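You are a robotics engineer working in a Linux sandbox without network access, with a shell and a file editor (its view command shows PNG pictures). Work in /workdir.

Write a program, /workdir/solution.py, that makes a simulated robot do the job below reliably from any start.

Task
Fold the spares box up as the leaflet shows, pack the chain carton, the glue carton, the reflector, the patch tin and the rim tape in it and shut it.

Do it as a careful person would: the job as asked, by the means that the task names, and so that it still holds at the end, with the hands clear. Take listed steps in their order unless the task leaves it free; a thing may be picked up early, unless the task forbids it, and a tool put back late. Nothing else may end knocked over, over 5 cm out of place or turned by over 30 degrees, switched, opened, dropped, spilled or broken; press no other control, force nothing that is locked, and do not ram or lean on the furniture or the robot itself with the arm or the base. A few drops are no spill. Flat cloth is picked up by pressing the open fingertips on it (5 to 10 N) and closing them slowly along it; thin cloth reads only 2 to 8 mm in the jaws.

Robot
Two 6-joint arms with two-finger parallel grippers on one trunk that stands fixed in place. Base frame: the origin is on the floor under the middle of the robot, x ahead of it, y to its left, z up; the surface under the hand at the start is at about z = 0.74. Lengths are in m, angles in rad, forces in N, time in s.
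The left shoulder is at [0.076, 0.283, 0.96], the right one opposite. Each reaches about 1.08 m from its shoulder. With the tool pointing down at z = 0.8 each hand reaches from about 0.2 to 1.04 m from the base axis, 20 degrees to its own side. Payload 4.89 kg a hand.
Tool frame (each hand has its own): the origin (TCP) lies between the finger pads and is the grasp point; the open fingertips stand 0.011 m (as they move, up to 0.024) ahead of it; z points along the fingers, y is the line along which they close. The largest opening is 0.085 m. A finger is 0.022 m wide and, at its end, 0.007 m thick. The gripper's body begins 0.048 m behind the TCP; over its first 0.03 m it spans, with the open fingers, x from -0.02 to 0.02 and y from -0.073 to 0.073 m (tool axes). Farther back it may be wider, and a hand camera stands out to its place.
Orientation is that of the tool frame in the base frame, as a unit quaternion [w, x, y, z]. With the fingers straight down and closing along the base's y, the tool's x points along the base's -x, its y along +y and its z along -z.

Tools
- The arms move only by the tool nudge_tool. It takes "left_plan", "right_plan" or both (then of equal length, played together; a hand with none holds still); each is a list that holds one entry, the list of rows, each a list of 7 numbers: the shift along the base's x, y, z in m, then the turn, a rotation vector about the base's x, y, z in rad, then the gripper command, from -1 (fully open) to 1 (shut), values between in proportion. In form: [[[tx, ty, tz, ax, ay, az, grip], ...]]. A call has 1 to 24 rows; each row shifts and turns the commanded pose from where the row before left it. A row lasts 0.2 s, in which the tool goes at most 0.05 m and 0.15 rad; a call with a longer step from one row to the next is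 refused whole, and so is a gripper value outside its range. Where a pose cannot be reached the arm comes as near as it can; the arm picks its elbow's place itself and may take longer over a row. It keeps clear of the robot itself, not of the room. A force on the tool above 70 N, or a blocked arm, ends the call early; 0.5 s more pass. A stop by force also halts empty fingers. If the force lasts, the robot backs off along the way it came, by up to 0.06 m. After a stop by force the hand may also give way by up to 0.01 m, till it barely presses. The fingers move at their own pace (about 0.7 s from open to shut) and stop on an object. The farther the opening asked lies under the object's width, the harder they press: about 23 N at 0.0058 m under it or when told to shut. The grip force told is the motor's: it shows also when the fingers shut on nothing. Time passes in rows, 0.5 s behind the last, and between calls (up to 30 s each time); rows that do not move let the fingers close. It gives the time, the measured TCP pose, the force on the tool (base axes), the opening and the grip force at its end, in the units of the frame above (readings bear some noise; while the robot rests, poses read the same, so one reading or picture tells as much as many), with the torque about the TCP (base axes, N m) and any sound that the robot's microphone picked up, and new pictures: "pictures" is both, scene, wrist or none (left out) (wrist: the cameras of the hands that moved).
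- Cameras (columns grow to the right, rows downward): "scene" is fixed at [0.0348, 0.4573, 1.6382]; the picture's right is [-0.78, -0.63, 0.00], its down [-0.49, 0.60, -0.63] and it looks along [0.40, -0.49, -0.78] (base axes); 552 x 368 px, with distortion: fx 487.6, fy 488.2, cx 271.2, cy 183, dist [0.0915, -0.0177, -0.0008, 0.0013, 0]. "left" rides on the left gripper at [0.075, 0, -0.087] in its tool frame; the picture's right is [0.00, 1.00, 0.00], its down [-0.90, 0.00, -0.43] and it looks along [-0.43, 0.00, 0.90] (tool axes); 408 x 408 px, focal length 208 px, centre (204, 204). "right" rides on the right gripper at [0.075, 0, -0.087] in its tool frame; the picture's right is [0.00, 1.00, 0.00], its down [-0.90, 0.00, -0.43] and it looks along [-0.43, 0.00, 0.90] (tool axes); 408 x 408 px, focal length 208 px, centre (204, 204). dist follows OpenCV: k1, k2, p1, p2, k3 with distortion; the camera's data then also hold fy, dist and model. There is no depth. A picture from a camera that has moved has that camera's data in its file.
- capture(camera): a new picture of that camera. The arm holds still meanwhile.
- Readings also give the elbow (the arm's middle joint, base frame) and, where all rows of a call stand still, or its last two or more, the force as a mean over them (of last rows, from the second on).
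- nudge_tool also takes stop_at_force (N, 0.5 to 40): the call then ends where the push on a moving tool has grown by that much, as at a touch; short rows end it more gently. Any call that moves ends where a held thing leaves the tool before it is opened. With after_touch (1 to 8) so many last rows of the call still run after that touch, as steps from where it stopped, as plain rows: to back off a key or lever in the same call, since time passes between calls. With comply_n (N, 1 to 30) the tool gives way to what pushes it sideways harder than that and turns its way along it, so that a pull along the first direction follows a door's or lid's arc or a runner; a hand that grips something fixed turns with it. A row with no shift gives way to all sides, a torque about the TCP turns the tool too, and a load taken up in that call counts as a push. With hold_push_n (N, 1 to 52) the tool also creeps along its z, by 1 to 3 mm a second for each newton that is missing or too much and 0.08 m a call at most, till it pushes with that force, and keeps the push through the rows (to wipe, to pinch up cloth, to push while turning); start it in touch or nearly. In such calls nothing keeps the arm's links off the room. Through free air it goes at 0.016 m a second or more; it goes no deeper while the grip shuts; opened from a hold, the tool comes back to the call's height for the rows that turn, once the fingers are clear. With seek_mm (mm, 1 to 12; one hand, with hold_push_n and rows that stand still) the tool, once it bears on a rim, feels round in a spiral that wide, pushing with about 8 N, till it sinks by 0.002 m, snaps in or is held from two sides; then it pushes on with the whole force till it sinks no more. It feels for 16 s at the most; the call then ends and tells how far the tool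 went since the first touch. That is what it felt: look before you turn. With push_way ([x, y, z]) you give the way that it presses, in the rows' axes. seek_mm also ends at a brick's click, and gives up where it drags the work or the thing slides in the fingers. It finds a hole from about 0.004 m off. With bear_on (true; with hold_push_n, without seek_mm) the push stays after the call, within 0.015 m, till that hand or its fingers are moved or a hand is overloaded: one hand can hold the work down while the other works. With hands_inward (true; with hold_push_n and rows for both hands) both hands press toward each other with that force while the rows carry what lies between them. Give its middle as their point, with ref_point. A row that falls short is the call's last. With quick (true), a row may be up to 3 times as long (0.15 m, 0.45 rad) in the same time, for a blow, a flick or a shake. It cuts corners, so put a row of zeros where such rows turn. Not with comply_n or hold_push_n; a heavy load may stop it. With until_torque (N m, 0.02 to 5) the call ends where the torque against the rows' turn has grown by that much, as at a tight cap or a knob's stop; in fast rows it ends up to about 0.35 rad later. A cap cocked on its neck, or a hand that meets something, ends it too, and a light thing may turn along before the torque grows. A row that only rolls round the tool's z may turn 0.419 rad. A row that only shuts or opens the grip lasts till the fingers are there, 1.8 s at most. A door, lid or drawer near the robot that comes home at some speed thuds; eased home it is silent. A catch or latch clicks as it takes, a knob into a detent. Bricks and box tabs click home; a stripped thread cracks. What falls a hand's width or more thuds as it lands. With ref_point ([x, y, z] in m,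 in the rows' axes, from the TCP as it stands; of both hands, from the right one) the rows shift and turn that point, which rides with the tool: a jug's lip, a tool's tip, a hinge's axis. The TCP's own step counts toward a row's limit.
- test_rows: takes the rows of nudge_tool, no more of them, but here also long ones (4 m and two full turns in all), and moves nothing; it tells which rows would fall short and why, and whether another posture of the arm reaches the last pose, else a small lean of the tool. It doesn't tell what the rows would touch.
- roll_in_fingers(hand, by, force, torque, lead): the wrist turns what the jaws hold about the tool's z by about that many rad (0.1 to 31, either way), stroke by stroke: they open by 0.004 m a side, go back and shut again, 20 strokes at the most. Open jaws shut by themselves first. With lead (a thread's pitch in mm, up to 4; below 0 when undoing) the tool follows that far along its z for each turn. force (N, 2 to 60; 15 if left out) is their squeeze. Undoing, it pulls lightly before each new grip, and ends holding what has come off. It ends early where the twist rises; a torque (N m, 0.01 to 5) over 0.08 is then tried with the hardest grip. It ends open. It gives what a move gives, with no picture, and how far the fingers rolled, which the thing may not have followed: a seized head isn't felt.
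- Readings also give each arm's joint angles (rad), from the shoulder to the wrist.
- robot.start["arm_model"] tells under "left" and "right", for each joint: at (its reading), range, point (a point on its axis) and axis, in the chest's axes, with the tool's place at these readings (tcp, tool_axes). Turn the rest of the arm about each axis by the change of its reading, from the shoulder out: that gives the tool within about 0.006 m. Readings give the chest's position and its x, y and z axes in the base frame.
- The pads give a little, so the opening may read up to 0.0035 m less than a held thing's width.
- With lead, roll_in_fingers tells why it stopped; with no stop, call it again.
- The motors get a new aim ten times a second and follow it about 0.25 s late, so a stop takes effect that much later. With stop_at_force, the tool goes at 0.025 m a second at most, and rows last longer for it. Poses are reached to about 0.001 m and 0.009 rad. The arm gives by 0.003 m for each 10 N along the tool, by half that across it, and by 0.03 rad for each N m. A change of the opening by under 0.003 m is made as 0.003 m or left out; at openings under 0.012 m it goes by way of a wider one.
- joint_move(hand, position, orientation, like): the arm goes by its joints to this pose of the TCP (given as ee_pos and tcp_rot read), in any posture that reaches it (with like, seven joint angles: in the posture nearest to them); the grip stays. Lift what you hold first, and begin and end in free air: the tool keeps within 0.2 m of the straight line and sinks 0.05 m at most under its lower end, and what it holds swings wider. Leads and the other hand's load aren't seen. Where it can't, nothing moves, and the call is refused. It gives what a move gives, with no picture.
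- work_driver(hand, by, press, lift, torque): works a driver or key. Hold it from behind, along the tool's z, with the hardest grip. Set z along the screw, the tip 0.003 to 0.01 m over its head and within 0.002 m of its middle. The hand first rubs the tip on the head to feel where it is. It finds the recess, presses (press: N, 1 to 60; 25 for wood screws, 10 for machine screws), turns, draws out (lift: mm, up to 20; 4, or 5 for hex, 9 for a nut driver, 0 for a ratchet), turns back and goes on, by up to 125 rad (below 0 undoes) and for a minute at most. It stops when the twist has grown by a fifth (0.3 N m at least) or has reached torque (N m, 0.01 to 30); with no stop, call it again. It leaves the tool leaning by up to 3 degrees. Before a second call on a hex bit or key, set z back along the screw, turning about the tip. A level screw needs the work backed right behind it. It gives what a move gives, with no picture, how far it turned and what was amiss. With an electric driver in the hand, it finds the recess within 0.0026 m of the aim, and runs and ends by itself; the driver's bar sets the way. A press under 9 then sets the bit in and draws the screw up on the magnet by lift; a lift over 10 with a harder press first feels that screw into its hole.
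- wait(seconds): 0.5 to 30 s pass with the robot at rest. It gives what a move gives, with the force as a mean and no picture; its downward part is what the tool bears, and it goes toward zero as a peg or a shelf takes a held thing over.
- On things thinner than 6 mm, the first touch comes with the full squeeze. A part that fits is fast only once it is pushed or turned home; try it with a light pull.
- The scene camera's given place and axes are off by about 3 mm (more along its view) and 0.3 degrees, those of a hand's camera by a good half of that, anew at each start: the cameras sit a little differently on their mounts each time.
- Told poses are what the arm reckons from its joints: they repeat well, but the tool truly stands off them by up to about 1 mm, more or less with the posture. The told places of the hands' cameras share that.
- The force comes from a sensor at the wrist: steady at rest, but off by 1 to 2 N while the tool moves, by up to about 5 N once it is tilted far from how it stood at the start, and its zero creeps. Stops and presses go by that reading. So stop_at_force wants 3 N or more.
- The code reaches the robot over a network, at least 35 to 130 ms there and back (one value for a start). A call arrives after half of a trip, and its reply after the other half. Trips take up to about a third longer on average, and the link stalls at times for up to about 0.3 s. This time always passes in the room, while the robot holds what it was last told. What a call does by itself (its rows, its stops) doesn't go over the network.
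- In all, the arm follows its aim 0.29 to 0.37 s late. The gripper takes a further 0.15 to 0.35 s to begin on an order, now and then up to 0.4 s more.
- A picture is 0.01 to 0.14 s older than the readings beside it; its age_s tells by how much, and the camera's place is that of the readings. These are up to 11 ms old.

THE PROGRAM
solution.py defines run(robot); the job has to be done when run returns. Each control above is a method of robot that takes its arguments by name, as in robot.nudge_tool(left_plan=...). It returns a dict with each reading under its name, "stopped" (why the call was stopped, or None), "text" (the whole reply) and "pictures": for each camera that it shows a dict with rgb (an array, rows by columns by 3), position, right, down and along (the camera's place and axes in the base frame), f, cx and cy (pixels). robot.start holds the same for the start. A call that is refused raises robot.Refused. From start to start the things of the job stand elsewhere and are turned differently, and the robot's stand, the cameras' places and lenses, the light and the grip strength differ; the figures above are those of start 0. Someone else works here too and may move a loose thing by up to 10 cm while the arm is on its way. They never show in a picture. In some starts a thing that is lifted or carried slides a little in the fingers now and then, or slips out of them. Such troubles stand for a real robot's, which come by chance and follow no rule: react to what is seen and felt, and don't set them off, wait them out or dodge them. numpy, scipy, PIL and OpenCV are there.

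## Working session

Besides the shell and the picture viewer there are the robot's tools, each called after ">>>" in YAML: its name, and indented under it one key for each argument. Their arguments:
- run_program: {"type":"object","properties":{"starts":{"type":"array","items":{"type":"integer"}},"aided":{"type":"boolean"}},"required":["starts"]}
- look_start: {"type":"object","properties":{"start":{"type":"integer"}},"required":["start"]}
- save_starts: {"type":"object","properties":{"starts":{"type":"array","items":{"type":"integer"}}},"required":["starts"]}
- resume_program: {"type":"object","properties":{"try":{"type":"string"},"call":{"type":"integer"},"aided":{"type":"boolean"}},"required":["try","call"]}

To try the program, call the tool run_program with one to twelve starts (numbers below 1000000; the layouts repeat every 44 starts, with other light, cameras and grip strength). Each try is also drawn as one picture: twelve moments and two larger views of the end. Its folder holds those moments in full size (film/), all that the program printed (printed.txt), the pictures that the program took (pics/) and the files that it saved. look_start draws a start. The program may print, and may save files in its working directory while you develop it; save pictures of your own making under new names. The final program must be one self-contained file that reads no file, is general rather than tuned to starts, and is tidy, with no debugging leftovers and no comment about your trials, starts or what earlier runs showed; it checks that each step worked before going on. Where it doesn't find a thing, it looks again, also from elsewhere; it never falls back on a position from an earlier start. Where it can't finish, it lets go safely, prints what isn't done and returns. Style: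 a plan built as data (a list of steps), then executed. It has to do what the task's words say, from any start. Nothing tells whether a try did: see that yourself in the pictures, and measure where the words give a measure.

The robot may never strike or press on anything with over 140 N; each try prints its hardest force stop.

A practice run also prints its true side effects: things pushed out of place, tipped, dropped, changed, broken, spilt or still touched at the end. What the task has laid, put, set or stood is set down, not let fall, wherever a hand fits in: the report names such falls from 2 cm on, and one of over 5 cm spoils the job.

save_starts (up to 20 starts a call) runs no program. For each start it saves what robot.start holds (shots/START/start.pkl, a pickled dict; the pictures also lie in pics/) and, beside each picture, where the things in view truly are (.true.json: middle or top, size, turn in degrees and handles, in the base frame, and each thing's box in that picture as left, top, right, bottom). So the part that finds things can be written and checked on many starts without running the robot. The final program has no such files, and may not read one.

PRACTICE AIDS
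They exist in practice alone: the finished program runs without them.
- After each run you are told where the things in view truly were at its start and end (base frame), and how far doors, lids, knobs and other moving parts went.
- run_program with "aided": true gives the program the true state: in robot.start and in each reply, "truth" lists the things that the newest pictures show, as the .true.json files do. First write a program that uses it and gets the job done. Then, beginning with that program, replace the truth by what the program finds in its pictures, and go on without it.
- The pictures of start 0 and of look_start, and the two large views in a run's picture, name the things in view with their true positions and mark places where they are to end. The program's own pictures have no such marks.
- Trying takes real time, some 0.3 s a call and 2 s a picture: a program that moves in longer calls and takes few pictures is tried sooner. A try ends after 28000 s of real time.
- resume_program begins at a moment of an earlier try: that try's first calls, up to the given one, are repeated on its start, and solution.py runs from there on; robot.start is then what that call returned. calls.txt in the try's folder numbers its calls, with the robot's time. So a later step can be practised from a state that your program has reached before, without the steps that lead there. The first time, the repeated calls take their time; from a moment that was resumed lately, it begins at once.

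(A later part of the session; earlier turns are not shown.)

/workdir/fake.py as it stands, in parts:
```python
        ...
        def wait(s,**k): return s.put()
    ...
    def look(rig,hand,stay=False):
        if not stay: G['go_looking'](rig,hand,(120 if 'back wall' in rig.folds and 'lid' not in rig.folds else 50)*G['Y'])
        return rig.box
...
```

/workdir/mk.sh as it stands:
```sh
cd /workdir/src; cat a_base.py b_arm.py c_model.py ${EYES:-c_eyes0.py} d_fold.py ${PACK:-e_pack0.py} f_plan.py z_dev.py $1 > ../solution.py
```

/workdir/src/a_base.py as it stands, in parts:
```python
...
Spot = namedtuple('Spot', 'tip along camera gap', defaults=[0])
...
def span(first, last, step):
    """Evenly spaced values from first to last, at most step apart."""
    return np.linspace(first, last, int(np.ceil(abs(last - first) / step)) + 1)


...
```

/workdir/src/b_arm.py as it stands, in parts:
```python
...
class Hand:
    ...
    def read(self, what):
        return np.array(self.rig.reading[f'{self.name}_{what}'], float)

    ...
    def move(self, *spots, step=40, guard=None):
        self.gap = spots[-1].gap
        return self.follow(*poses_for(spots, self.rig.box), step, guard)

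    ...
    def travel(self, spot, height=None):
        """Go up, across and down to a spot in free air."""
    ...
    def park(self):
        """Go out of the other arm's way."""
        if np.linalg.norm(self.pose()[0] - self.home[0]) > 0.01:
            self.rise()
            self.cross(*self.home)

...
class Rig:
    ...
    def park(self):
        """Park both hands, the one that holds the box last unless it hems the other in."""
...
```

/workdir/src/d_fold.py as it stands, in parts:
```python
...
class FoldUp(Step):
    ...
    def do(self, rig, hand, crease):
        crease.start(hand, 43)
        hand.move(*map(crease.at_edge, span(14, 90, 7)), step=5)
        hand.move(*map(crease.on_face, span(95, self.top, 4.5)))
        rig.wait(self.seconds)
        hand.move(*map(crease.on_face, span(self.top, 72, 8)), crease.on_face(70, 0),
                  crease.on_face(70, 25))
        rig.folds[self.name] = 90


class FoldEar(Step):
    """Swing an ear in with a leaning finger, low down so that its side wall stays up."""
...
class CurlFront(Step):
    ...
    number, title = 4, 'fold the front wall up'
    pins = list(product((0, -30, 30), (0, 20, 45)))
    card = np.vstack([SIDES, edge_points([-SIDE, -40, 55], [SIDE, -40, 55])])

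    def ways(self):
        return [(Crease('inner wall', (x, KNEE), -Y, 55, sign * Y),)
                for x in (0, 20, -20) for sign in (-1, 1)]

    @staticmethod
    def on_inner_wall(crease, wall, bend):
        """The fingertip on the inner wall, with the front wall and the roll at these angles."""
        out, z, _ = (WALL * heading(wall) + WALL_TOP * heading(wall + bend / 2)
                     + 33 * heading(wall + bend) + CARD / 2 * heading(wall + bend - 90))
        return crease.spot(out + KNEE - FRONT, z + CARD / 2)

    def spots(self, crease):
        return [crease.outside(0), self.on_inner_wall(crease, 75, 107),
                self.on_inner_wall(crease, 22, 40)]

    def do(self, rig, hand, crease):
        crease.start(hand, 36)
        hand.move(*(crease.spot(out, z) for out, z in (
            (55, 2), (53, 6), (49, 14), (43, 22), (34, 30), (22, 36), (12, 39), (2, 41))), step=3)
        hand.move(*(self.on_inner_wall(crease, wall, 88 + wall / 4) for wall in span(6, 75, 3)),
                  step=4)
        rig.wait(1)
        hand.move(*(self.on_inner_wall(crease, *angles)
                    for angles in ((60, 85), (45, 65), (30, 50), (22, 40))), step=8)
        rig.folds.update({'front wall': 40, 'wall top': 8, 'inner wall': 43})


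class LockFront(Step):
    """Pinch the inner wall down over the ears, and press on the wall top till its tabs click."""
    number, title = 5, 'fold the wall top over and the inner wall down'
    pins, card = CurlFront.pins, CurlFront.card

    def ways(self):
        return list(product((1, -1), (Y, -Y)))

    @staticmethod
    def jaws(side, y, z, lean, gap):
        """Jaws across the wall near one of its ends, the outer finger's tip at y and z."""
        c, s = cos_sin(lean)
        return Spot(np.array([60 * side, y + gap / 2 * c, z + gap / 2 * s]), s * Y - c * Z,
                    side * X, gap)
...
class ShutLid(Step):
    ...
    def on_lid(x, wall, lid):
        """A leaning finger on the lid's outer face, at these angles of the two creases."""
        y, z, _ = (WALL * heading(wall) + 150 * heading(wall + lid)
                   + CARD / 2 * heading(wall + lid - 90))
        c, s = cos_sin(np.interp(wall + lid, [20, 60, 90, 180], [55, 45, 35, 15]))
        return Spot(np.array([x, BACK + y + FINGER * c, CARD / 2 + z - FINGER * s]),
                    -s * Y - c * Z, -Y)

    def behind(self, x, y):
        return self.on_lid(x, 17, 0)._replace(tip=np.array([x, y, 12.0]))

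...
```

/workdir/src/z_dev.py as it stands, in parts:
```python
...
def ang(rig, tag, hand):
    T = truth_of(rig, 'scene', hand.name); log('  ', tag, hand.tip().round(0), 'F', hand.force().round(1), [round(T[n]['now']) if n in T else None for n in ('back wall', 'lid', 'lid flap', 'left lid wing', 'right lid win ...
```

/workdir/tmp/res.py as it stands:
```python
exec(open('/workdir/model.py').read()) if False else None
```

```bash
cd /workdir && cat src/f_plan.py; echo ------; cat tmp/x1.py
```

```text
# ---------------------------------------------------------------- who does what, and where

Setup = namedtuple('Setup', 'spare hand way pin')


@lru_cache
def pin_spots(step):
    """The leaning fingers that can hold the box for a step without touching its card."""
    spots = [Spot(np.array([x, y, 9.0]), -0.8 * heading(lean) - Z, -heading(lean))
             for (x, y), lean in product(step.pins, range(0, 360, 30))]
    box = Frame(0, 0, 0)
    card = np.c_[box.to_base(step.card[:, :3]), step.card[:, 3]]
    free = clearance(grippers(*poses_for(spots, box), 0), card) > 4
    return [spot for spot, is_free in zip(spots, free) if is_free]


def setups(rig, step, box, pins=None):
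    """The ways to do a step with the box in that place, each with its mm to spare."""
    for hand in (rig.right, rig.left):
        candidates = pin_spots(step) if step.pins and pins is None else (pins or {}).get(hand.other)
        holder = None
        for way in step.ways() if step.suits(rig, hand) else ():
            spots = step.spots(*way)
            spots += [raised(spots[end], step.headroom) for end in (0, -1)]
            arm, spare = hand.fits(spots, box)
            spare, helping = spare.min(), step.helper_spots(*way)
            if spare < 0 or not hand.arm.rolls_freely(*poses_for(spots[:-2], box)):
                continue
            if helping:
                helper, room = hand.other.fits(helping[0], box)
                meanwhile = hand.fits(helping[1], box)[0]
                spare = min(spare, room.min(), clearance(helper, meanwhile).min() - Hand.APART)
            if spare > 0 and not step.pins:
                yield Setup(spare, hand, way, None)
            elif spare > 0 and candidates:
                holder = holder or [hand.other.fits([raised(pin, z) for pin in candidates], box)
                                    for z in (9, step.headroom)]
                (down, room), (up, room_up) = holder
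                usable = [i for i, pin in enumerate(candidates)
                          if min(room[i], room_up[i]) > 0 and step.allows(hand, pin.tip[:2], *way)]
                if not usable:
                    continue
                room = np.minimum(room[usable], clearance(down[usable], arm) - Hand.APART)
                if helping:
                    room = np.minimum(room, clearance(up[usable], meanwhile) - Hand.APART)
                if room.max() > 0:
                    yield Setup(min(spare, room.max()), hand, way, candidates[usable[room.argmax()]])


def best_setup(rig, step):
    """The roomiest way to do a step now; a hand that already holds the box stays if it can."""
    held = {hand: [hand.pin] for hand in rig.hands if hand.pin is not None and step.pins and any(
        np.allclose(np.r_[hand.pin.tip, hand.pin.along], np.r_[pin.tip, pin.along])
        for pin in pin_spots(step))}
    options = [setup for setup in setups(rig, step, rig.box, held) if setup.spare > 4]
    return max(options or setups(rig, step, rig.box), key=lambda setup: min(setup.spare, 25),
               default=None)


def hold(rig, hand, pin):
    """Pin the box to the table; the other hand looks on in case the box has moved."""
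    rig.park()
    for _ in range(3):
        hand.travel(raised(pin, rig.headroom))
        seen = rig.box
        if look(rig, hand.other).distance(seen) > 8:
            return False
        hand.move(raised(pin, 75))
        height = hand.touch(raised(pin, 0), guard=5, step=3)
        if height is not None and height < 16:
            rig.wait(0.5)
            hand.pin, hand.unloaded = pin, hand.force()
            hand.bear()
            hand.bear()
            return look(rig, hand.other, stay=True).distance(seen) < 8
    raise Failed('the box cannot be held down')


def side_grips(rig):
    """Grips on the top of a side wall that stands."""
    return [upright(sign * (SIDE + 1.5), 0, 32, camera, 30)
            for name, sign in (('near side', 1), ('far side', -1)) for camera in (Y, -Y)
            if rig.folds.get(name, 0) > 80]


def choose_place(rig, steps):
    """A place near by where as many as may be of the next steps can be done, and a grip."""
    moves = sorted(product(span(-90, 75, 15), span(-175, 200, 25), span(-40, 40, 8)),
                   key=lambda move: np.hypot(move[0], 0.6 * move[1]) + 1.5 * abs(move[2]))
    outline = footprint(rig.folds)
    back = rig.room.leaflet.axes[:, 1]
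    order, best = list(steps), (0, None)

    def room_at(box):
        return rig.room.clearance(np.c_[box.to_base(outline), np.zeros(len(outline))])

    def possible(step, box):
        return any(setup.spare > 4 for setup in setups(rig, step, box))

    for move in moves:
        box = rig.box.shifted(*move)
        inward = 1000 * (box.to_base([[0, 0, 0], [0, 230, 0]]) - rig.first_box.origin) @ back
        if inward[0] < -65 or inward[1] < -95 or room_at(box) < 6 or min(
                room_at(rig.box.toward(box, t)) for t in (0.3, 0.6)) < min(4, room_at(rig.box)):
            continue
        lacking = next((step for step in order if not possible(step, box)), None)
        if lacking:
            order.sort(key=lambda step: step is not lacking)
            if steps.index(lacking) <= best[0]:
                continue
        count = next((i for i, step in enumerate(steps) if lacking and not possible(step, box)),
                     len(steps))
        grips = [(min(hand.fits([grip, raised(grip, 110)], place)[1].min()
                      for place in (rig.box, box)), hand, grip)
                 for hand in rig.hands for grip in side_grips(rig)]
        spare, hand, grip = max(grips, key=lambda option: option[0], default=(0, None, None))
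        if count > best[0] and spare > 0:
            best = count, (box, hand, grip)
            if not lacking:
                break
    if not best[1]:
        raise Failed('there is no room for the hands at the box')
    return best[1]


def slide(rig, box, hand, grip):
    """Take the box by a side wall and slide it to a new place."""
    rig.park()
    seen = rig.box
    if look(rig, hand).distance(seen) > 8:
        return
    hand.travel(raised(grip, 70))
    if not hand.move(grip, step=5, guard=6) and 1.5 < hand.grip(0) < 6:
        poses = [poses_for([grip._replace(gap=0)], rig.box.toward(box, t))
                 for t in np.linspace(0, 1, 12)]
        hand.follow(*map(np.concatenate, zip(*poses)), step=8)
        rig.box = box
    hand.grip(30)
    look(rig, hand)


def prepare(rig, todo):
    """Get the box and the holding hand ready for the next step; return it and its setup."""
    for _ in range(8):
        for step in todo:
            setup = step.number == todo[0].number and best_setup(rig, step)
            if setup:
                break
        else:
            stage = [step for step in todo if (step.number < 7) == (todo[0].number < 7)]
            slide(rig, *choose_place(rig, stage))
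            continue
        holder = setup.hand.other
        if setup.pin is None:
            (rig if holder.pin else holder).park()
            return step, setup
        if setup.pin is holder.pin or hold(rig, holder, setup.pin):
            return step, setup
    raise Failed('the box does not stay where it is needed')


# ---------------------------------------------------------------- the job

PLAN = [
    FoldUp(2, 'near side', [(SIDE, y) for y in (0, 35, -35)], X, 53.5, top=163, seconds=8),
    FoldUp(2, 'far side', [(-SIDE, y) for y in (0, 35, -35)], -X, 53.5, top=163, seconds=8),
    FoldEar('far', 'back'),
    FoldEar('far', 'front'),
    FoldEar('near', 'back'),
    FoldEar('near', 'front'),
    CurlFront(),
    LockFront(),
    RaiseBack(),
    *map(Pack, SPARES),
    FoldUp(8, 'far wing', [(-WING, y) for y in (250, 215, 280)], -X, 46, top=160, seconds=4),
    FoldUp(8, 'near wing', [(WING, y) for y in (250, 215, 280)], X, 46, top=160, seconds=4),
    FoldUp(8, 'flap', [(x, BACK + WALL + LID) for x in (0, -35, 35)], Y, 44.8, top=165, seconds=4),
    LiftLid(),
    ShutLid(),
]


def run(robot):
    rig, todo = Rig(robot), list(PLAN)
    try:
        survey(rig)
        while todo:
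            step, setup = prepare(rig, todo)
            step.do(rig, setup.hand, *setup.way)
            todo.remove(step)
    except Failed as failure:
        print(f'Stopped: {failure}. Not done:', '; '.join(step.title for step in todo))
        return
    print('The box is folded, packed and shut.')
------
def full(rig, tag, hand):
    T = truth_of(rig, 'scene', 'left', 'right'); log('  ', tag, hand.tip().round(0), 'F', hand.force().round(1), [round(T[n]['now'], 1) if n in T else None for n in ('back wall', 'lid', 'lid flap', 'left lid wing', 'right lid wing')], rig.box.to_local(T['spares box']['centre']).round(1)[:2] if 'spares box' in T else '')
def at_flap(x, y, camera): return Spot(np.array([x, y, np.interp(y, [-105, -82], [77, 67])]), 1.4 * Y - Z, camera)
def do(self, rig, hand, x, guide, camera):
    hand.other.travel(at_flap(guide, -150, camera))
    hand.travel(self.behind(x, 350))
    hand.move(self.behind(x, 310), self.on_lid(x, 17, 0), step=8)
    hand.move(*(self.on_lid(x, 0.92 * angle, 0.08 * angle) for angle in span(20, 97, 4)), *(self.on_lid(x, 90, lid) for lid in span(10, 30, 4)), step=12)
    if hand.move(*(self.on_lid(x, 90, l) for l in span(33, 72, 4)), step=5, guard=8): log('guard')
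    full(rig, 72, hand.other)
    hand.other.move(at_flap(guide, -110, camera)); hand.other.move(*(at_flap(guide, y, camera) for y in (-105, -92, -80)), step=4); full(rig, 'guided', hand.other)
    if hand.move(self.on_lid(x, 90, 78), step=3, guard=8): log('guard')
    full(rig, 78, hand.other); hand.other.move(at_flap(guide, -150, camera)); full(rig, 'left', hand)
    hand.move(self.on_lid(x, 90, 86), self.on_lid(x, 90, 91), step=3, guard=10); rig.wait(5); full(rig, 'top', hand)
    hand.move(self.on_lid(x, 90, 86), step=2); hand.rise(); full(rig, 'off', hand); rig.wait(30); rig.wait(30); full(rig, 'later', hand)
    raise Failed('x')
ShutLid.do = do
for s in PLAN:
    if 'wing' in s.title: s.top = WTOP
    if 'flap' in s.title: s.top = FTOP
```

```bash
cd /workdir && python3 - <<'EOF'
p='src/d_fold.py'
s=open(p).read()
a=s.index("    @staticmethod\n    def at_flap(x, y, camera):")
new='''    @staticmethod
    def at_flap(x, y, camera):
        return Spot(np.array([x, y, np.interp(y, [-105, -82], [77, 67])]), 1.4 * Y - Z, camera)

    def spots(self, x, *_):
        return [self.behind(x, 350)] + [
            self.on_lid(x, *angles) for angles in ((17, 0), (55, 5), (90, 8), (90, 50), (90, 90))]

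    def helper_spots(self, x, guide, camera):
        return ([self.at_flap(guide, y, camera) for y in (-150, -80)],
                [self.on_lid(x, 90, lid) for lid in (72, 80)])

    def do(self, rig, hand, x, guide, camera):
        hand.other.travel(self.at_flap(guide, -150, camera))
        look(rig, hand)
        hand.travel(self.behind(x, 350))
        hand.move(self.behind(x, 310), self.on_lid(x, 17, 0), step=8)
        ang(rig, 'under', hand)
        hand.move(*(self.on_lid(x, 0.92 * angle, 0.08 * angle) for angle in span(20, 97, 4)),
                  *(self.on_lid(x, 90, lid) for lid in span(10, 30, 4)), step=12)
        g = [hand.move(*(self.on_lid(x, 90, lid) for lid in span(33, 72, 4)), step=5, guard=8)]
        ang(rig, 'lid72', hand)
        hand.other.move(self.at_flap(guide, -110, camera))
        hand.other.move(*(self.at_flap(guide, y, camera) for y in (-105, -92, -80)), step=4)
        ang(rig, 'guided', hand.other)
        g += [hand.move(self.on_lid(x, 90, 78), step=3, guard=8)]
        hand.other.move(self.at_flap(guide, -150, camera))
        g += [hand.move(self.on_lid(x, 90, 86), self.on_lid(x, 90, 91), step=3, guard=10)]
        rig.wait(5)
        ang(rig, f'lid91 {g}', hand)
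        hand.move(self.on_lid(x, 90, 86), step=2)
        rig.folds.update({'back wall': 90, 'lid': 90})
        rig.park()
        look(rig, hand)

'''
s=s[:a]+new
s=s.replace("""        rig.folds[self.name] = 90


class FoldEar""","""        rig.folds[self.name] = self.top - 55 if self.top < 145 else 90


class FoldEar""")
open(p,'w').write(s)
p='src/f_plan.py'
s=open(p).read()
s=s.replace("44.8, top=165","44.8, top=125")
open(p,'w').write(s)
EOF
sh mk.sh; cat fk.sh; sh fk.sh 0 10 14 19 35 37 2>&1 | tail -40
```

```text
OMP_NUM_THREADS=1 python3 fake.py $@ | sed 's/fold the //g; s/the \(left\|right\) hand/\1/g; s/  */ /g' | cut -c1-220
0 l|llll|lllrllllllr|rrr n389 11s sp5 arm 27 room -23@pack the patch tin l [ 30 -75] 0;l [0 0] -16;l [-30 -25] 0
10 lrrl|lrl|lrrrrrrrr|rrr n407 7s sp2 arm 14 room -23@pack the patch tin r [-45 175] 32;r [-30 0] -8;r [0 0] -8
14 r|lrlr|rrlrrrrrrrrrrr n377 8s sp6 arm 18 room -23@pack the patch tin r [ 45 125] 24;r [0 0] -16
19 r|rrlrlll|rrrrrrrrrrr n367 7s sp6 arm 20 room -23@pack the patch tin r [ 45 -25] 8;r [ -30 -100] -16
35 lllrl|rll|rrrrrrrrrrr n353 7s sp4 arm 20 room -23@pack the patch tin r [30 25] 0;r [-30 -75] -24
37 r|lrrl|rllrrrrrrrrrrr n373 7s sp3 arm 14 room -23@pack the patch tin l [-45 -25] 0;r [-60 25] 24
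```

>>> run_program:
  starts: [0,10,19]
  aided: true

```text
start 0: the program ran to its end; ended at 1146 s after 522 calls; force stops 0; side effects: spares box lid is still touched; picture: runs/046_start0/film.png
truly, at the start (base frame, m): spares box middle [0.391, -0.084, 0.741], turned -167.0 degrees; chain carton middle [0.583, 0.162, 0.76], turned -145.0 degrees; spares box inside top [0.391, -0.085, 0.743], turned -167.0 degrees; glue carton middle [0.543, 0.22, 0.759], turned -152.0 degrees; reflector middle [0.548, 0.298, 0.758], turned -143.0 degrees; patch tin middle [0.464, 0.267, 0.758], turned -138.0 degrees; rim tape middle [0.496, 0.358, 0.757], turned -148.0 degrees; box leaflet middle [0.679, -0.172, 0.873], turned -84.0 degrees; spares board middle [0.524, 0.257, 0.744], turned -148.0 degrees; spares box left side middle [0.516, -0.056, 0.741], turned to 0.0 degrees (shut 90.0, open 0.0); spares box left back ear middle [0.542, -0.17, 0.741], turned to 0.0 degrees (shut 90.0, open 0.0); spares box left front ear middle [0.49, 0.059, 0.741], turned to -0.0 degrees (shut 90.0, open 0.0); spares box back wall middle [0.417, -0.199, 0.741], turned to -0.0 degrees (shut 90.0, open 0.0); spares box left lid wing middle [0.557, -0.287, 0.741], turned to 0.0 degrees (shut 90.0, open 0.0); spares box front wall middle [0.365, 0.032, 0.741], turned to -0.0 degrees (shut 90.0, open 0.0); spares box wall top middle [0.359, 0.061, 0.741], turned to -0.0 degrees (shut 90.0, open 0.0)
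truly, at the end (base frame, m): spares box middle [0.369, 0.012, 0.742], turned 176.0 degrees; chain carton middle [0.332, 0.043, 0.754], turned 86.0 degrees; spares box inside top [0.369, 0.01, 0.743], turned 176.0 degrees; glue carton middle [0.411, 0.001, 0.753], turned 175.0 degrees; reflector middle [0.415, 0.05, 0.752], turned 86.0 degrees; patch tin middle [0.329, -0.038, 0.753], turned 87.0 degrees; rim tape middle [0.404, -0.044, 0.752], turned 86.0 degrees; spares box right lid wing middle [0.237, -0.215, 0.742], turned to 0.3 degrees (shut 90.0, open 0.0); spares box back wall middle [0.362, -0.106, 0.741], turned to -0.1 degrees (shut 90.0, open 0.0); spares box lid middle [0.355, -0.219, 0.741], turned to 0.2 degrees (shut 90.0, open 0.0); spares box left lid wing middle [0.451, -0.228, 0.762], turned to 90.9 degrees (shut 90.0, open 0.0); spares box left back ear middle [0.436, -0.08, 0.768], turned to 91.2 degrees (shut 90.0, open 0.0); spares box right back ear middle [0.292, -0.071, 0.768], turned to 90.4 degrees (shut 90.0, open 0.0); spares box lid flap middle [0.349, -0.313, 0.762], turned to 69.9 degrees (shut 90.0, open 0.0); spares box left side middle [0.471, 0.005, 0.768], turned to 90.0 degrees (shut 90.0, open 0.0); spares box right side middle [0.268, 0.018, 0.768], turned to 89.6 degrees (shut 90.0, open 0.0)
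truly, parts that move: spares box left side turns from 90 (shut) to 0 (open) degrees: 0 at the start, 0 to 156.2 on the way, 90 at the end; spares box left back ear turns from 90 (shut) to 0 (open) degrees: 0 at the start, -63.2 to 163.8 on the way, 91.2 at the end; spares box left front ear turns from 90 (shut) to 0 (open) degrees: -0 at the start, -63.3 to 162.4 on the way, 89.6 at the end; spares box back wall turns from 90 (shut) to 0 (open) degrees: -0 at the start, -1.6 to 87.7 on the way, -0.1 at the end; spares box left lid wing turns from 90 (shut) to 0 (open) degrees: 0 at the start, 0 to 156.5 on the way, 90.9 at the end; spares box front wall turns from 90 (shut) to 0 (open) degrees: -0 at the start, -0.1 to 90.6 on the way, 89.5 at the end; spares box wall top turns from 90 (shut) to 0 (open) degrees: -0 at the start, -0 to 87.6 on the way, 85.8 at the end; spares box inner wall turns from 90 (shut) to 0 (open) degrees: -0 at the start, -0 to 131.3 on the way, 93.3 at the end

start 10: the program ran to its end; ended at 471 s after 194 calls; force stops 0; side effects: spares box inner is still touched; picture: runs/046_start10/film.png
truly, at the start (base frame, m): spares box middle [0.396, -0.201, 0.741], turned 169.0 degrees; chain carton middle [0.433, 0.185, 0.76], turned 58.0 degrees; spares box inside top [0.396, -0.203, 0.743], turned 169.0 degrees; glue carton middle [0.492, 0.148, 0.759], turned 51.0 degrees; reflector middle [0.518, 0.074, 0.758], turned 60.0 degrees; patch tin middle [0.583, 0.135, 0.758], turned 65.0 degrees; rim tape middle [0.589, 0.039, 0.757], turned 55.0 degrees; box leaflet middle [0.687, -0.267, 0.873], turned -86.0 degrees; spares board middle [0.524, 0.121, 0.744], turned 55.0 degrees; spares box left side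 middle [0.522, -0.226, 0.741], turned to 0.0 degrees (shut 90.0, open 0.0); spares box left front ear middle [0.545, -0.111, 0.741], turned to -0.0 degrees (shut 90.0, open 0.0); spares box left back ear middle [0.499, -0.341, 0.741], turned to 0.0 degrees (shut 90.0, open 0.0); spares box inner wall middle [0.431, -0.027, 0.741], turned to -0.0 degrees (shut 90.0, open 0.0); spares box front wall middle [0.419, -0.085, 0.741], turned to -0.0 degrees (shut 90.0, open 0.0); spares box wall top middle [0.425, -0.056, 0.741], turned to -0.0 degrees (shut 90.0, open 0.0); spares box back wall middle [0.373, -0.317, 0.741], turned to -0.0 degrees (shut 90.0, open 0.0)
truly, at the end (base frame, m): spares box middle [0.436, -0.362, 0.742], turned -168.0 degrees; chain carton middle [0.433, 0.185, 0.76], turned 58.0 degrees; glue carton middle [0.492, 0.148, 0.759], turned 51.0 degrees; rim tape middle [0.589, 0.039, 0.757], turned 55.0 degrees; spares box inner wall middle [0.399, -0.188, 0.741], turned to 0.2 degrees (shut 90.0, open 0.0); spares box wall top middle [0.405, -0.217, 0.741], turned to -0.2 degrees (shut 90.0, open 0.0); spares box right back ear middle [0.342, -0.496, 0.768], turned to -37.1 degrees (shut 90.0, open 0.0); spares box front wall middle [0.411, -0.246, 0.741], turned to 0.0 degrees (shut 90.0, open 0.0); spares box right front ear middle [0.347, -0.291, 0.768], turned to 91.7 degrees (shut 90.0, open 0.0); spares box right side middle [0.336, -0.383, 0.768], turned to 90.3 degrees (shut 90.0, open 0.0); spares box left front ear middle [0.49, -0.261, 0.77], turned to 91.5 degrees (shut 90.0, open 0.0); spares box right lid wing middle [0.368, -0.616, 0.742], turned to 0.2 degrees (shut 90.0, open 0.0); spares box back wall middle [0.46, -0.478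, 0.742], turned to -0.2 degrees (shut 90.0, open 0.0); spares box lid middle [0.483, -0.588, 0.742], turned to 0.2 degrees (shut 90.0, open 0.0); spares box left side middle [0.537, -0.341, 0.768], turned to 86.4 degrees (shut 90.0, open 0.0); spares box left back ear middle [0.526, -0.433, 0.77], turned to 91.2 degrees (shut 90.0, open 0.0)
truly, parts that move: spares box left side turns from 90 (shut) to 0 (open) degrees: 0 at the start, 0 to 157.7 on the way, 86.4 at the end; spares box left front ear turns from 90 (shut) to 0 (open) degrees: -0 at the start, -68.1 to 163.8 on the way, 91.5 at the end; spares box left back ear turns from 90 (shut) to 0 (open) degrees: 0 at the start, -68 to 163.4 on the way, 91.2 at the end; spares box inner wall turns from 90 (shut) to 0 (open) degrees: -0 at the start, -0 to 0.4 on the way, 0.2 at the end; spares box front wall turns from 90 (shut) to 0 (open) degrees: -0 at the start, -0.1 to 0.2 on the way, 0 at the end; spares box wall top turns from 90 (shut) to 0 (open) degrees: -0 at the start, -0.3 to -0 on the way, -0.2 at the end; spares box back wall turns from 90 (shut) to 0 (open) degrees: -0 at the start, -0.3 to 0.1 on the way, -0.2 at the end; spares box left lid wing turns from 90 (shut) to 0 (open) degrees: 0 at the start, 0 to 0.2 on the way, 0.2 at the end

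start 19: the program ran to its end; ended at 1172 s after 531 calls; force stops 0; side effects: none; picture: runs/046_start19/film.png
truly, at the start (base frame, m): spares box middle [0.791, -0.238, 0.741], turned -153.0 degrees; chain carton middle [0.498, 0.22, 0.76], turned 26.0 degrees; spares box inside top [0.792, -0.239, 0.743], turned -153.0 degrees; glue carton middle [0.529, 0.157, 0.759], turned 19.0 degrees; reflector middle [0.512, 0.081, 0.758], turned 28.0 degrees; patch tin middle [0.599, 0.098, 0.758], turned 33.0 degrees; rim tape middle [0.554, 0.014, 0.757], turned 23.0 degrees; spares board middle [0.542, 0.117, 0.744], turned 23.0 degrees; spares box right side middle [0.678, -0.297, 0.741], turned to -0.0 degrees (shut 90.0, open 0.0); spares box right back ear middle [0.732, -0.401, 0.741], turned to 0.0 degrees (shut 90.0, open 0.0); spares box right front ear middle [0.624, -0.192, 0.741], turned to -0.0 degrees (shut 90.0, open 0.0); spares box back wall middle [0.846, -0.343, 0.741], turned to -0.0 degrees (shut 90.0, open 0.0); spares box front wall middle [0.737, -0.133, 0.741], turned to -0.0 degrees (shut 90.0, open 0.0); spares box right lid wing middle [0.795, -0.5, 0.741], turned to 0.0 degrees (shut 90.0, open 0.0); spares box wall top middle [0.723, -0.106, 0.741], turned to -0.0 degrees (shut 90.0, open 0.0); spares box inner wall middle [0.709, -0.08, 0.741], turned to -0.0 degrees (shut 90.0, open 0.0)
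truly, at the end (base frame, m): spares box middle [0.702, -0.137, 0.741], turned -161.0 degrees; chain carton middle [0.655, -0.125, 0.754], turned -71.0 degrees; spares box inside top [0.703, -0.139, 0.743], turned -161.0 degrees; glue carton middle [0.746, -0.13, 0.753], turned 19.0 degrees; reflector middle [0.728, -0.085, 0.752], turned -71.0 degrees; patch tin middle [0.683, -0.199, 0.752], turned -71.0 degrees; rim tape middle [0.755, -0.173, 0.751], turned -71.0 degrees; spares box right lid wing middle [0.682, -0.378, 0.804], turned to 89.6 degrees (shut 90.0, open 0.0); spares box lid middle [0.775, -0.35, 0.784], turned to 6.7 degrees (shut 90.0, open 0.0); spares box lid flap middle [0.802, -0.426, 0.836], turned to 71.1 degrees (shut 90.0, open 0.0); spares box right back ear middle [0.662, -0.244, 0.768], turned to 90.6 degrees (shut 90.0, open 0.0); spares box back wall middle [0.741, -0.248, 0.748], turned to 13.5 degrees (shut 90.0, open 0.0); spares box left lid wing middle [0.865, -0.315, 0.804], turned to 91.6 degrees (shut 90.0, open 0.0); spares box right side middle [0.606, -0.17, 0.768], turned to 89.3 degrees (shut 90.0, open 0.0); spares box left back ear middle [0.8, -0.197, 0.769], turned to 91.2 degrees (shut 90.0, open 0.0); spares board middle [0.542, 0.117, 0.744], turned 23.0 degrees
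truly, parts that move: spares box right side turns from 90 (shut) to 0 (open) degrees: -0 at the start, -0 to 156.4 on the way, 89.3 at the end; spares box right back ear turns from 90 (shut) to 0 (open) degrees: 0 at the start, -63.8 to 163.2 on the way, 90.6 at the end; spares box right front ear turns from 90 (shut) to 0 (open) degrees: -0 at the start, -63.8 to 162.3 on the way, 89.6 at the end; spares box back wall turns from 90 (shut) to 0 (open) degrees: -0 at the start, -0.1 to 89.7 on the way, 13.5 at the end; spares box front wall turns from 90 (shut) to 0 (open) degrees: -0 at the start, -0.1 to 90.5 on the way, 89.5 at the end; spares box right lid wing turns from 90 (shut) to 0 (open) degrees: 0 at the start, -2.4 to 159.8 on the way, 89.6 at the end; spares box wall top turns from 90 (shut) to 0 (open) degrees: -0 at the start, -0.2 to 84.2 on the way, 83.6 at the end; spares box inner wall turns from 90 (shut) to 0 (open) degrees: -0 at the start, -0 to 123.3 on the way, 95.6 at the end
```

```bash
cd /workdir; for s in 0 10 19; do echo == $s; f=$(find runs/046_start$s -name log.txt); grep -v '  look\|! heard' $f | cut -c1-150; done
```

```text
== 0
> near side up l sp17 pin[-30   0]/90 calls 17 29
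   lift 5.7 -0.2 [14.  0.  1.]
   done F [ 0.  0. -0.] rs=93 rfe=-37 rbe=-37
  slide l [ 30. -75.] 0
> far side up l sp9 pin[30  0]/90 calls 46 83
   lift 8.3 -0.3 [-15.  -2.   1.]
   done F [ 0.  0. -0.] ls=92 lfe=-34 lbe=-34
> far back ear in l sp37 pin[ 30 260]/90 calls 102 119
   done F [-0. -0. -1.] lbe=92 ls=86
> far front ear in l sp22 pin[ 30 260]/90 calls 127 127
   done F [-0.  0.  0.] lfe=91
> near back ear in l sp17 pin[ 30 260]/90 calls 136 136
   done F [ 1. -1. -1.] rbe=91 rs=87
  slide l [-15.  50.] 0
> near front ear in l sp21 pin[  0 200]/90 calls 145 178
   done F [-0.  1.  0.] rfe=91
> front wall up l sp26 pin[30 45]/180 calls 186 201
   lift 5.6 0.0 [ -2. -16.   3.]
   done F [1. 1. 0.] iw=49 wt=3 fw=42
> wall top over and the inner wall down l sp17 pin[30  0]/90 calls 220 237
   ! stop stopped in row 3 (left hand): the held thing left the tool; the commanded pose is now the measured one
   pinch 10.1 F [-1.  0.  2.] wt=56 iw=123 fw=91
   press 46 F [ 3.  3. 34.] rfe=90 wt=70 iw=106 rs=88
   press 44 F [ 0.  3. 33.] wt=87 iw=93 bw=-2
   done F [ 1.  1. -1.] 
> back wall up r sp72 pin[-30 -20]/0 calls 273 289
   lift 6.0 0.2 [ 0. 13. -0.]
   top [  1.  58. 245.] F [ -0.6   2.4 -13.4] [88, 12, 0, None, None]
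   off [  1. 369.  67.] F [-0.4  0.2 -0.1] [11, None, 9, None, None]
   done F [-0.  0. -0.] lf=9
> pack the glue carton l sp92 calls 320 322
  set glue carton 25.6 25.6 6.2
> pack the reflector l sp91 calls 342 342
  set reflector 35.9 35.9 5.2
> pack the rim tape l sp92 calls 361 361
  set rim tape 50.0 50.0 2.7
> pack the chain carton l sp92 calls 380 380
  set chain carton 46.0 46.0 4.1
> pack the patch tin l sp92 calls 399 399
  set patch tin 52.1 52.1 None
> flap up r sp44 pin[-25 180]/-90 calls 418 432
   lift 7.2 0.5 [ 2.  6. -0.]
   done F [ 0. -0. -0.] lf=70
  slide l [-15. -75.] -16
> far wing up l sp17 pin[ 25 230]/-30 calls 450 483
   lift 8.7 0.2 [-15.  -0.   2.]
   done F [-0.  1. -0.] llw=91
> near wing up r sp7 pin[-25 180]/-150 calls 502 519
   ! right hand out of reach, approached as far as the arm can: row 4 (row 4: the arm would meet the robot's body; short by 0.018 m and 0.0 rad)
FAILED the right hand was stopped: out of reach
== 10
> near side up l sp17 pin[-30   0]/90 calls 17 29
   lift 7.0 0.2 [16. -3.  2.]
   done F [ 0.  0. -0.] rs=93 rfe=-37 rbe=-37
> far side up r sp3 pin[  0 -20]/-90 calls 48 65
   lift 6.6 0.3 [-12.   1.   1.]
   done F [-0. -0. -0.] ls=93 lbe=-37 lfe=-37
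> far back ear in r sp2 pin[  30 -180]/30 calls 83 100
   done F [-1.  0.  0.] lbe=91 ls=88
> near front ear in l sp49 pin[  0 200]/120 calls 108 124
   done F [-1.  0. -1.] rfe=92 rs=89
> far front ear in r sp0 pin[  30 -180]/0 calls 132 148
   done F [ 0. -0. -1.] lfe=92 ls=86
  slide r [-75. 150.] 24
> near back ear in r sp3 pin[  30 -180]/-150 calls 156 190
   ! right hand out of reach, approached as far as the arm can: row 3 (row 3: the arm would meet the robot's body; short by 0.034 m and 0.0 rad)
FAILED the right hand was stopped: out of reach
== 19
> near side up r sp17 pin[-30   0]/-90 calls 17 29
   lift 7.9 0.2 [17.  2.  1.]
   done F [ 0. -0. -0.] rs=92 rbe=-35 rfe=-35
  slide r [ 45. -25.] 8
> far side up r sp17 pin[30  0]/-90 calls 47 81
   lift 7.2 1.3 [-14.   2.   1.]
   done F [ 1. -0. -1.] ls=93 lbe=-35 lfe=-35
> far back ear in r sp10 pin[30  0]/-90 calls 101 101
   done F [ 1. -1. -1.] lbe=92 ls=86
> far front ear in l sp12 pin[  0 200]/0 calls 111 128
   done F [-1. -0. -1.] lfe=91
> near back ear in r sp27 pin[  30 -180]/0 calls 136 153
   done F [ 1. -0. -1.] rbe=91 rs=86
> near front ear in l sp39 pin[  0 200]/0 calls 161 178
   done F [-0. -0. -1.] rfe=90
> front wall up l sp17 pin[-30  45]/0 calls 186 203
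   lift 5.7 0.2 [  2. -16.   1.]
   done F [-1.  0.  0.] iw=44 wt=8 fw=42
> wall top over and the inner wall down l sp6 pin[-30  45]/0 calls 222 222
   pinch 9.9 F [0. 4. 5.] wt=56 iw=122 fw=90
   press 46 F [ 3. -0. 26.] wt=82 iw=97 ls=89 rs=89
   done F [-1. -0. -0.] wt=84 iw=95
  slide r [ -30. -100.] -16
> back wall up r sp22 pin[-30   0]/0 calls 251 283
   lift 7.2 0.2 [ 1. 15.  1.]
   top [  0.  59. 243.] F [ -1.3   3.7 -19. ] [90, 10, 0, 0, 0]
   off [  0. 369.  68.] F [-0.4 -0.4 -1.8] [11, 8, 9, 0, 0]
   done F [-0. -0. -2.] lf=9 bw=11
> pack the glue carton r sp84 calls 315 320
  set glue carton 25.6 25.6 6.1
> pack the reflector r sp66 calls 338 339
  set reflector 36.0 36.0 5.0
> pack the rim tape r sp92 calls 358 358
  set rim tape 49.9 49.9 3.2
> pack the chain carton r sp66 calls 377 377
  set chain carton 46.1 46.1 8.3
> pack the patch tin r sp89 calls 396 396
  set patch tin 52.0 52.0 2.5
> far wing up r sp19 pin[ 25 180]/-30 calls 415 430
   lift 7.0 1.4 [-12.  -0.   2.]
   done F [ 0. -0. -1.] llw=92
> near wing up r sp15 pin[-25 180]/-90 calls 448 466
   lift 6.6 0.2 [17. -0.  3.]
   done F [ 1. -0. -1.] rlw=93
> flap up r sp28 pin[-25 180]/-90 calls 484 484
   lift 7.2 0.2 [2. 9. 2.]
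   done F [ 0. -0. -1.] lf=71
> lift the lid r sp80 calls 503 508
   grip [ 96. 235.  25.] F [ 0.3  0.1 -1.1] [0, 4, 71, 92, 90]
   top [ 97.  88. 144.] F [-2.3  0.7 -3.8] [70, 22, 71, 92, 90]
   off [ 97. 199. 117.] F [ 0.   0.3 -1.3] [14, 7, 71, 92, 90]
   done F [ 0.  0. -1.] rlw=90 l=7 bw=14
> shut the lid r sp24 calls 529 530
   ! stop stopped in row 14 (left hand): the arm was blocked (forearm on something outside); the commanded pose is now the measured one
FAILED the left hand was stopped: stopped in row 14 (left hand): the arm was blocked (forearm on something outside); the commanded pose is now the mea
```

```bash
cd /workdir && ls -ld --time-style=full-iso runs/04[0-6]* | cut -c30-; ls -l --time-style=full-iso runs/046_start0 runs/046_start10 runs/046_start19 | cut -c25-; ls runs/046_start0/pics | wc -l; head -5 runs/046_start0/calls.txt; tail -5 runs/046_start0/calls.txt; tail -5 runs/046_start10/calls.txt; tail -4 runs/046_start19/calls.txt; cat runs/046_start0/printed.txt | tail -3
```

```text
 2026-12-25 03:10:39.993719748 +0000 runs/040_start31
 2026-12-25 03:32:09.833774152 +0000 runs/041_start31
 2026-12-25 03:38:03.969789088 +0000 runs/042_start31
 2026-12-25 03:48:25.421815300 +0000 runs/043_start31
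 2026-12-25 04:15:13.453883124 +0000 runs/044_start31
 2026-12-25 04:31:39.613924719 +0000 runs/045_start31
 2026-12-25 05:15:08.502034757 +0000 runs/046_start0
 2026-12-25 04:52:10.861976651 +0000 runs/046_start10
 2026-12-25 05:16:00.602036955 +0000 runs/046_start19


    11421 1970-01-01 00:00:00.000000000 +0000 calls.txt
     4096 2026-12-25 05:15:08.218034746 +0000 film
  1459551 1970-01-01 00:00:00.000000000 +0000 film.png
 31900771 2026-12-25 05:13:55.802031691 +0000 kept.pkl
     3178 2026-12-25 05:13:55.790031691 +0000 log.txt
     4096 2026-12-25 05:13:41.893922073 +0000 pics
        0 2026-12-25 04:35:38.385188711 +0000 printed.txt
    55319 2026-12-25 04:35:37.799664402 +0000 solution.py
    89209 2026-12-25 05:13:55.810031691 +0000 states.json



     4144 1970-01-01 00:00:00.000000000 +0000 calls.txt
     4096 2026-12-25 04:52:10.773976647 +0000 film
  1581869 1970-01-01 00:00:00.000000000 +0000 film.png
 12227870 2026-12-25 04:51:23.385974648 +0000 kept.pkl
     1273 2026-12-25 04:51:23.381974648 +0000 log.txt
     4096 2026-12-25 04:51:00.895319521 +0000 pics
        0 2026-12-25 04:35:40.781934891 +0000 printed.txt
    55319 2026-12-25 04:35:40.225390857 +0000 solution.py
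    32262 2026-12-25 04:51:23.390616991 +0000 states.json



    11633 1970-01-01 00:00:00.000000000 +0000 calls.txt
     4096 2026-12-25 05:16:00.558036953 +0000 film
  1737163 1970-01-01 00:00:00.000000000 +0000 film.png
 30385181 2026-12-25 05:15:12.722034935 +0000 kept.pkl
     3348 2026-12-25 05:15:12.694184358 +0000 log.txt
     4096 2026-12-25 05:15:04.515796188 +0000 pics
        0 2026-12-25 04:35:40.427068141 +0000 printed.txt
    55319 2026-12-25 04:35:39.909408201 +0000 solution.py
    99298 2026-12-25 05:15:12.734034936 +0000 states.json
140
1 2.6 s nudge_tool
2 7.3 s nudge_tool
3 7.4 s capture
4 11.4 s nudge_tool
5 12.4 s nudge_tool
518 1140.0 s nudge_tool
519 1140.1 s capture
520 1141.8 s nudge_tool
521 1144.6 s nudge_tool
522 1146.2 s nudge_tool
190 461.4 s capture
191 463.2 s nudge_tool
192 468.8 s nudge_tool
193 469.9 s nudge_tool
194 471.3 s nudge_tool
528 1166.4 s capture
529 1166.5 s capture
530 1168.2 s nudge_tool
531 1172.2 s nudge_tool
```

View /workdir/runs/046_start19/film.png

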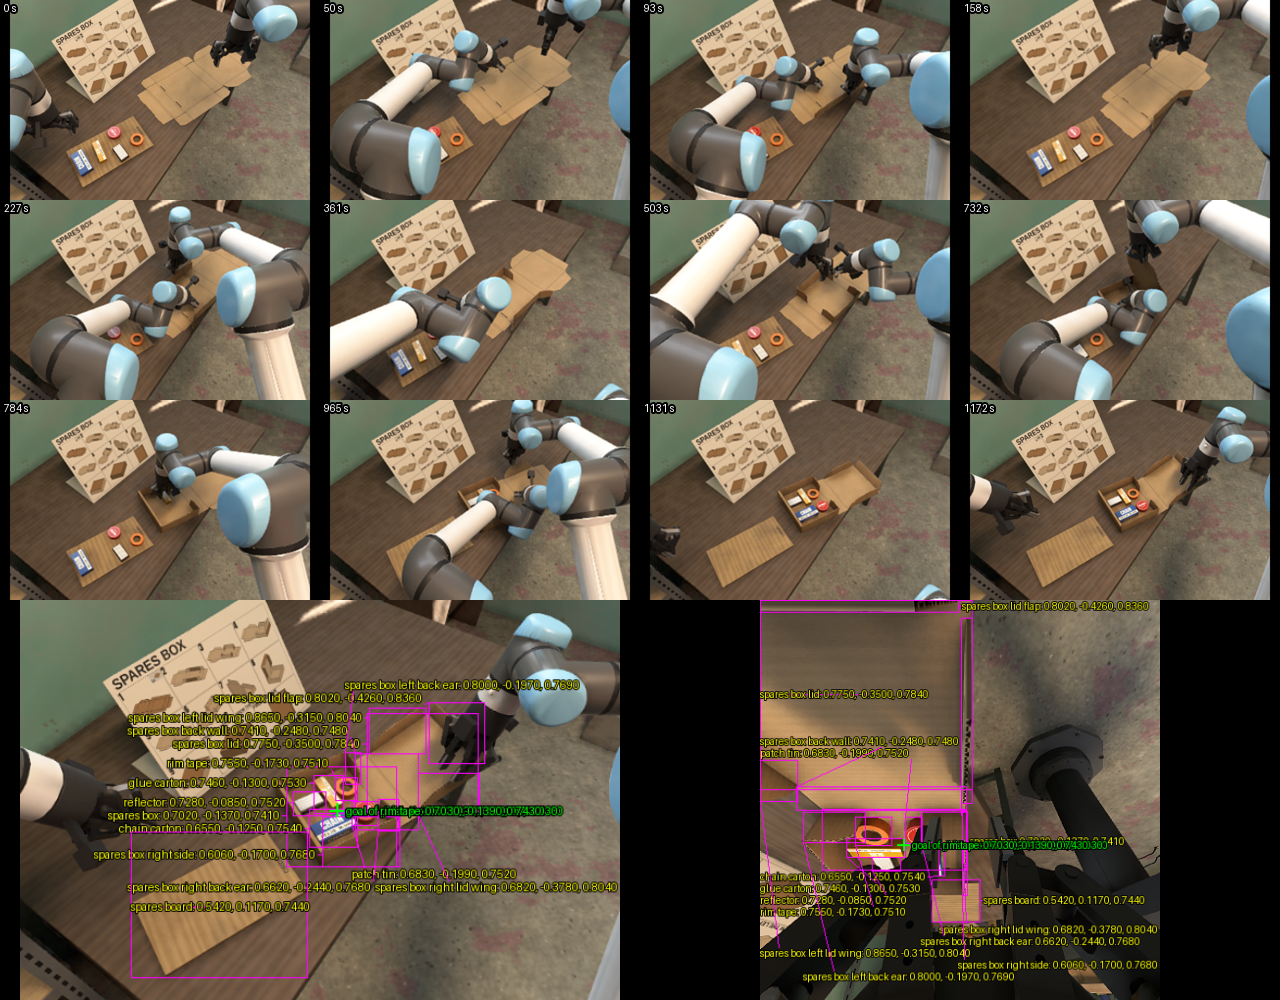

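```bash
cd /workdir && cat diag.py | head -30; cat res.py; cat fake.py | head -70; ls runs/046_start19/film; for r in 034 036 040; do ls -l --time-style=full-iso runs/${r}_start31/solution.py runs/${r}_start31/log.txt | cut -c30-; tail -1 runs/${r}_start31/calls.txt; done
```

```text
import sys; sys.argv=sys.argv[:1]+sys.argv[1:]
import numpy as np, os
os.chdir('/workdir/tmp'); sys.path.insert(0,'/workdir')
from vis import start, truth
from fake import GUESS
def load(i):
    G={}; exec(open('/workdir/solution.py').read(),G)
    S=start(i); T=truth(i)
    for n,(c,y) in GUESS.get(i,{}).items(): T.setdefault(n,dict(name=n,centre=c,yaw=y))
    class R: start=S
    rig=G['Rig'](R); A={k.replace('spares box ',''):v for k,v in T.items()}
    rig.box=rig.first_box=G['frame_from'](A); G['room_from'](rig,A)
    return G,rig
if __name__=='__main__':
  for i in map(int,sys.argv[2:]):
    G,rig=load(i); step=G['PLAN'][int(sys.argv[1])]
    print(i,rig.box.place[:2].round(3),np.degrees(rig.box.place[2]).round(0),'leaflet',rig.room.leaflet.to_local(rig.box.origin).round(0),np.degrees(rig.room.leaflet.place[2]).round(0),'board',rig.box.to_local(rig.room.board.origin).round(0),step.title)
    for hand in rig.hands:
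        for way in step.ways():
            spots=step.spots(*way); sph,ease=hand.arm.shape(*G['poses_for'](spots,rig.box),[s.gap for s in spots]); room=rig.room.clearance(sph[:,3:])-3
            pins=G['pin_spots'](step); ps,pr=hand.other.fits(pins,rig.box)
            cl=G['clearance'](ps,sph)-12
            print('  ',hand.name[0],'ease',ease.min().round(0),ease.argmin(),'room',room.min().round(0),room.argmin(),'pin',np.minimum(pr,cl).max().round(0))
"""python3 res.py RUNPREFIX 'tag substring' [LAST] [extra.py] -> builds solution.py for resume, prints try and call"""
import sys, json, glob, os
run=sorted(glob.glob(f'/workdir/runs/{sys.argv[1]}*'))[-1]
S=[s for s in json.load(open(run+'/states.json')) if sys.argv[2] in s['tag']][0]
src=f'STATE = {S!r}\n'
for a in sys.argv[3:]: src+=open(a).read() if a.endswith('.py') else f'LAST = {a}\n'
open('/workdir/tmp/extra.py','w').write(src); os.system('sh /workdir/mk.sh /workdir/tmp/extra.py')
print(os.path.basename(run), S['call'], S['tag'])
"""kinematic dry run of solution.py over layouts, checked with the iterative model"""
import traceback, sys, os, time, numpy as np
os.chdir('/workdir/tmp'); sys.path.insert(0,'/workdir')
from vis import start, truth
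import kin
from scipy.spatial.transform import Rotation as Rot
GUESS={15:{'spares board':([0.58,0.30],0)},30:{'spares board':([0.55,0.38],0)},18:{'box leaflet':([0.86,-0.12],-90)},40:{'box leaflet':([0.86,-0.2],-90)},19:{'box leaflet':([0.99,0.07],-46)},35:{'box leaflet':([1.0,0.09],-46)}}
def dry(i):
    G={}; exec(open('/workdir/solution.py').read(),G); L=[]; G['log']=lambda *a:L.append(' '.join(map(str,a))) if 'slide' in a[0] or VERB else None
    S=start(i); T=truth(i); worst=[999,999]
    for n,(c,y) in GUESS.get(i,{}).items(): T.setdefault(n,dict(name=n,centre=c,yaw=y))
    for sp in G['SPARES']: T.setdefault(sp.name,dict(T['spares board'],name=sp.name))
    class R:
        Refused=KeyError
        def __init__(s):
            s.start=dict(S); s.start['truth']=list(T.values()); s.r={k:v for k,v in S.items() if k!='pictures'}
            s.A={h:kin.Arm(S,h) for h in('left','right')}
            s.q={h:s.A[h].q0.copy() for h in s.A}; s.P={h:s.A[h].fk(s.q[h]) for h in s.A}; s.g={h:85 for h in s.A}; s.n=0; s.put()
            s.start.update(s.r)
        def put(s):
            for h in s.A:
                p,M=s.P[h]; x,y,z,w=Rot.from_matrix(M).as_quat(); s.r[h+'_ee_pos']=p; s.r[h+'_tcp_rot']=[w,x,y,z]; s.r[h+'_finger_gap']=s.g[h]/1000
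            s.r['text']=''; s.r['stopped']=None; return dict(s.r)
        def wait(s,**k): return s.put()
        def capture(s,**k): return s.put()
        def nudge_tool(s,left_plan=None,right_plan=None,**k):
            h,o=('left','right') if left_plan else ('right','left'); s.n+=1
            oth=s.A[o].spheres(s.q[o],s.g[o]/1000); rows=(left_plan or right_plan)[0]
            for j,row in enumerate(rows):
                p,M=s.P[h]; s.P[h]=(p+row[:3],Rot.from_rotvec(row[3:6]).as_matrix()@M); s.g[h]=(1-row[6])*42.5
                if j%3 and j<len(rows)-1: continue
                q=s.A[h].ik(*s.P[h],s.q[h])
                if q is None: raise G['Failed'](f'{h} IK q={s.q[h].round(2)}')
                s.q[h]=q; sp=s.A[h].spheres(q,s.g[h]/1000); c=1000*kin.clear(sp,oth); d=rig.room.clearance(np.vstack(sp[1:]))
                if c<worst[0]: worst[0]=c; where[0]=G['_step'][0]+' '+h[0]+' '+'>'.join(f.name for f in traceback.extract_stack() if f.filename=='<string>' and f.name not in('play','follow','_logged','call'))
                if d<worst[1]: worst[1]=d; where[1]=G['_step'][0]
            return s.put()
    where=['','']
    def look(rig,hand,stay=False):
        if not stay: G['go_looking'](rig,hand,(120 if 'back wall' in rig.folds and 'lid' not in rig.folds else 50)*G['Y'])
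        return rig.box
    def touch(s,spot,guard=4,step=1):
        z=8.6 if guard==5 else 0 if spot.tip[2]<0 else 7; s.move(G['raised'](spot,z)); return z
    def catch(c,hand,force,lift):
        hand.travel(c.outside(0)); hand.move(c.spot(c.width-5,0)); return 3,0,-20*c.out
    H=G['Hand']; grip0=H.grip
    def grip(s,gap): grip0(s,gap); s.rig.clicks=2; return max(gap,3)
    G['look']=look; H.touch=touch; H.force=lambda s:np.zeros(3); G['Crease'].catch=catch; G['note']=G['keep']=G['ang']=lambda *a:None; H.grip=grip; H.bear=lambda *a:None
    G['truth_of']=lambda *a:{k:v for k,v in T.items() if not k.startswith('spares box')}
    H.opening=lambda s:max(9,1000*float(s.read('finger_gap')))
    r=R(); rig=G['Rig'](r); todo=list(G['PLAN']); t0=time.time(); roles=''; tight=99
    try:
        G['survey'](rig)
        while todo:
            G['_step'][0]='pre '+todo[0].title; k=len(L); step,setup=G['prepare'](rig,todo); G['_step'][0]=step.title; roles+='|'*(len(L)>k)+setup.hand.name[0]; tight=min(tight,setup.spare)
            if VERB: L.append(step.title+' '+G['brief'](setup))
            step.do(rig,setup.hand,*setup.way); todo.remove(step)
    except G['Failed'] as e: L.append(f"FAIL {G['_step'][0]}: {e}")
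    return f"{i} {roles} n{r.n} {time.time()-t0:.0f}s sp{tight:.0f} arm {worst[0]:.0f}{'@'+where[0] if worst[0]<8 else ''} room {worst[1]:.0f}{'@'+where[1] if worst[1]<2 else ''} "+('\n' if VERB else ';').join(L).replace('  slide ','').replace('.]',']').replace('. ',' ')
VERB='-v' in sys.argv
if __name__=='__main__':
    from multiprocessing import Pool
    ids=[int(a) for a in sys.argv[1:] if a!='-v'] or range(44)
    with Pool(os.cpu_count()) as p:
        for l in p.imap(dry,ids): print(l,flush=True)
00_0s.png
01_50s.png
02_93s.png
03_158s.png
04_227s.png
05_361s.png
06_503s.png
07_732s.png
08_784s.png
09_965s.png
10_1131s.png
11_1172s.png
3 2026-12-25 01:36:01.865480254 +0000 runs/034_start31/log.txt
3 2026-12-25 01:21:29.046732231 +0000 runs/034_start31/solution.py
204 494.7 s capture
4 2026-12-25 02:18:49.597588557 +0000 runs/036_start31/log.txt
9 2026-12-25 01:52:56.561523052 +0000 runs/036_start31/solution.py
454 987.5 s capture
9 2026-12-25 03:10:05.713718302 +0000 runs/040_start31/log.txt
7 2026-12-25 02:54:53.663610792 +0000 runs/040_start31/solution.py
474 1036.8 s capture
```

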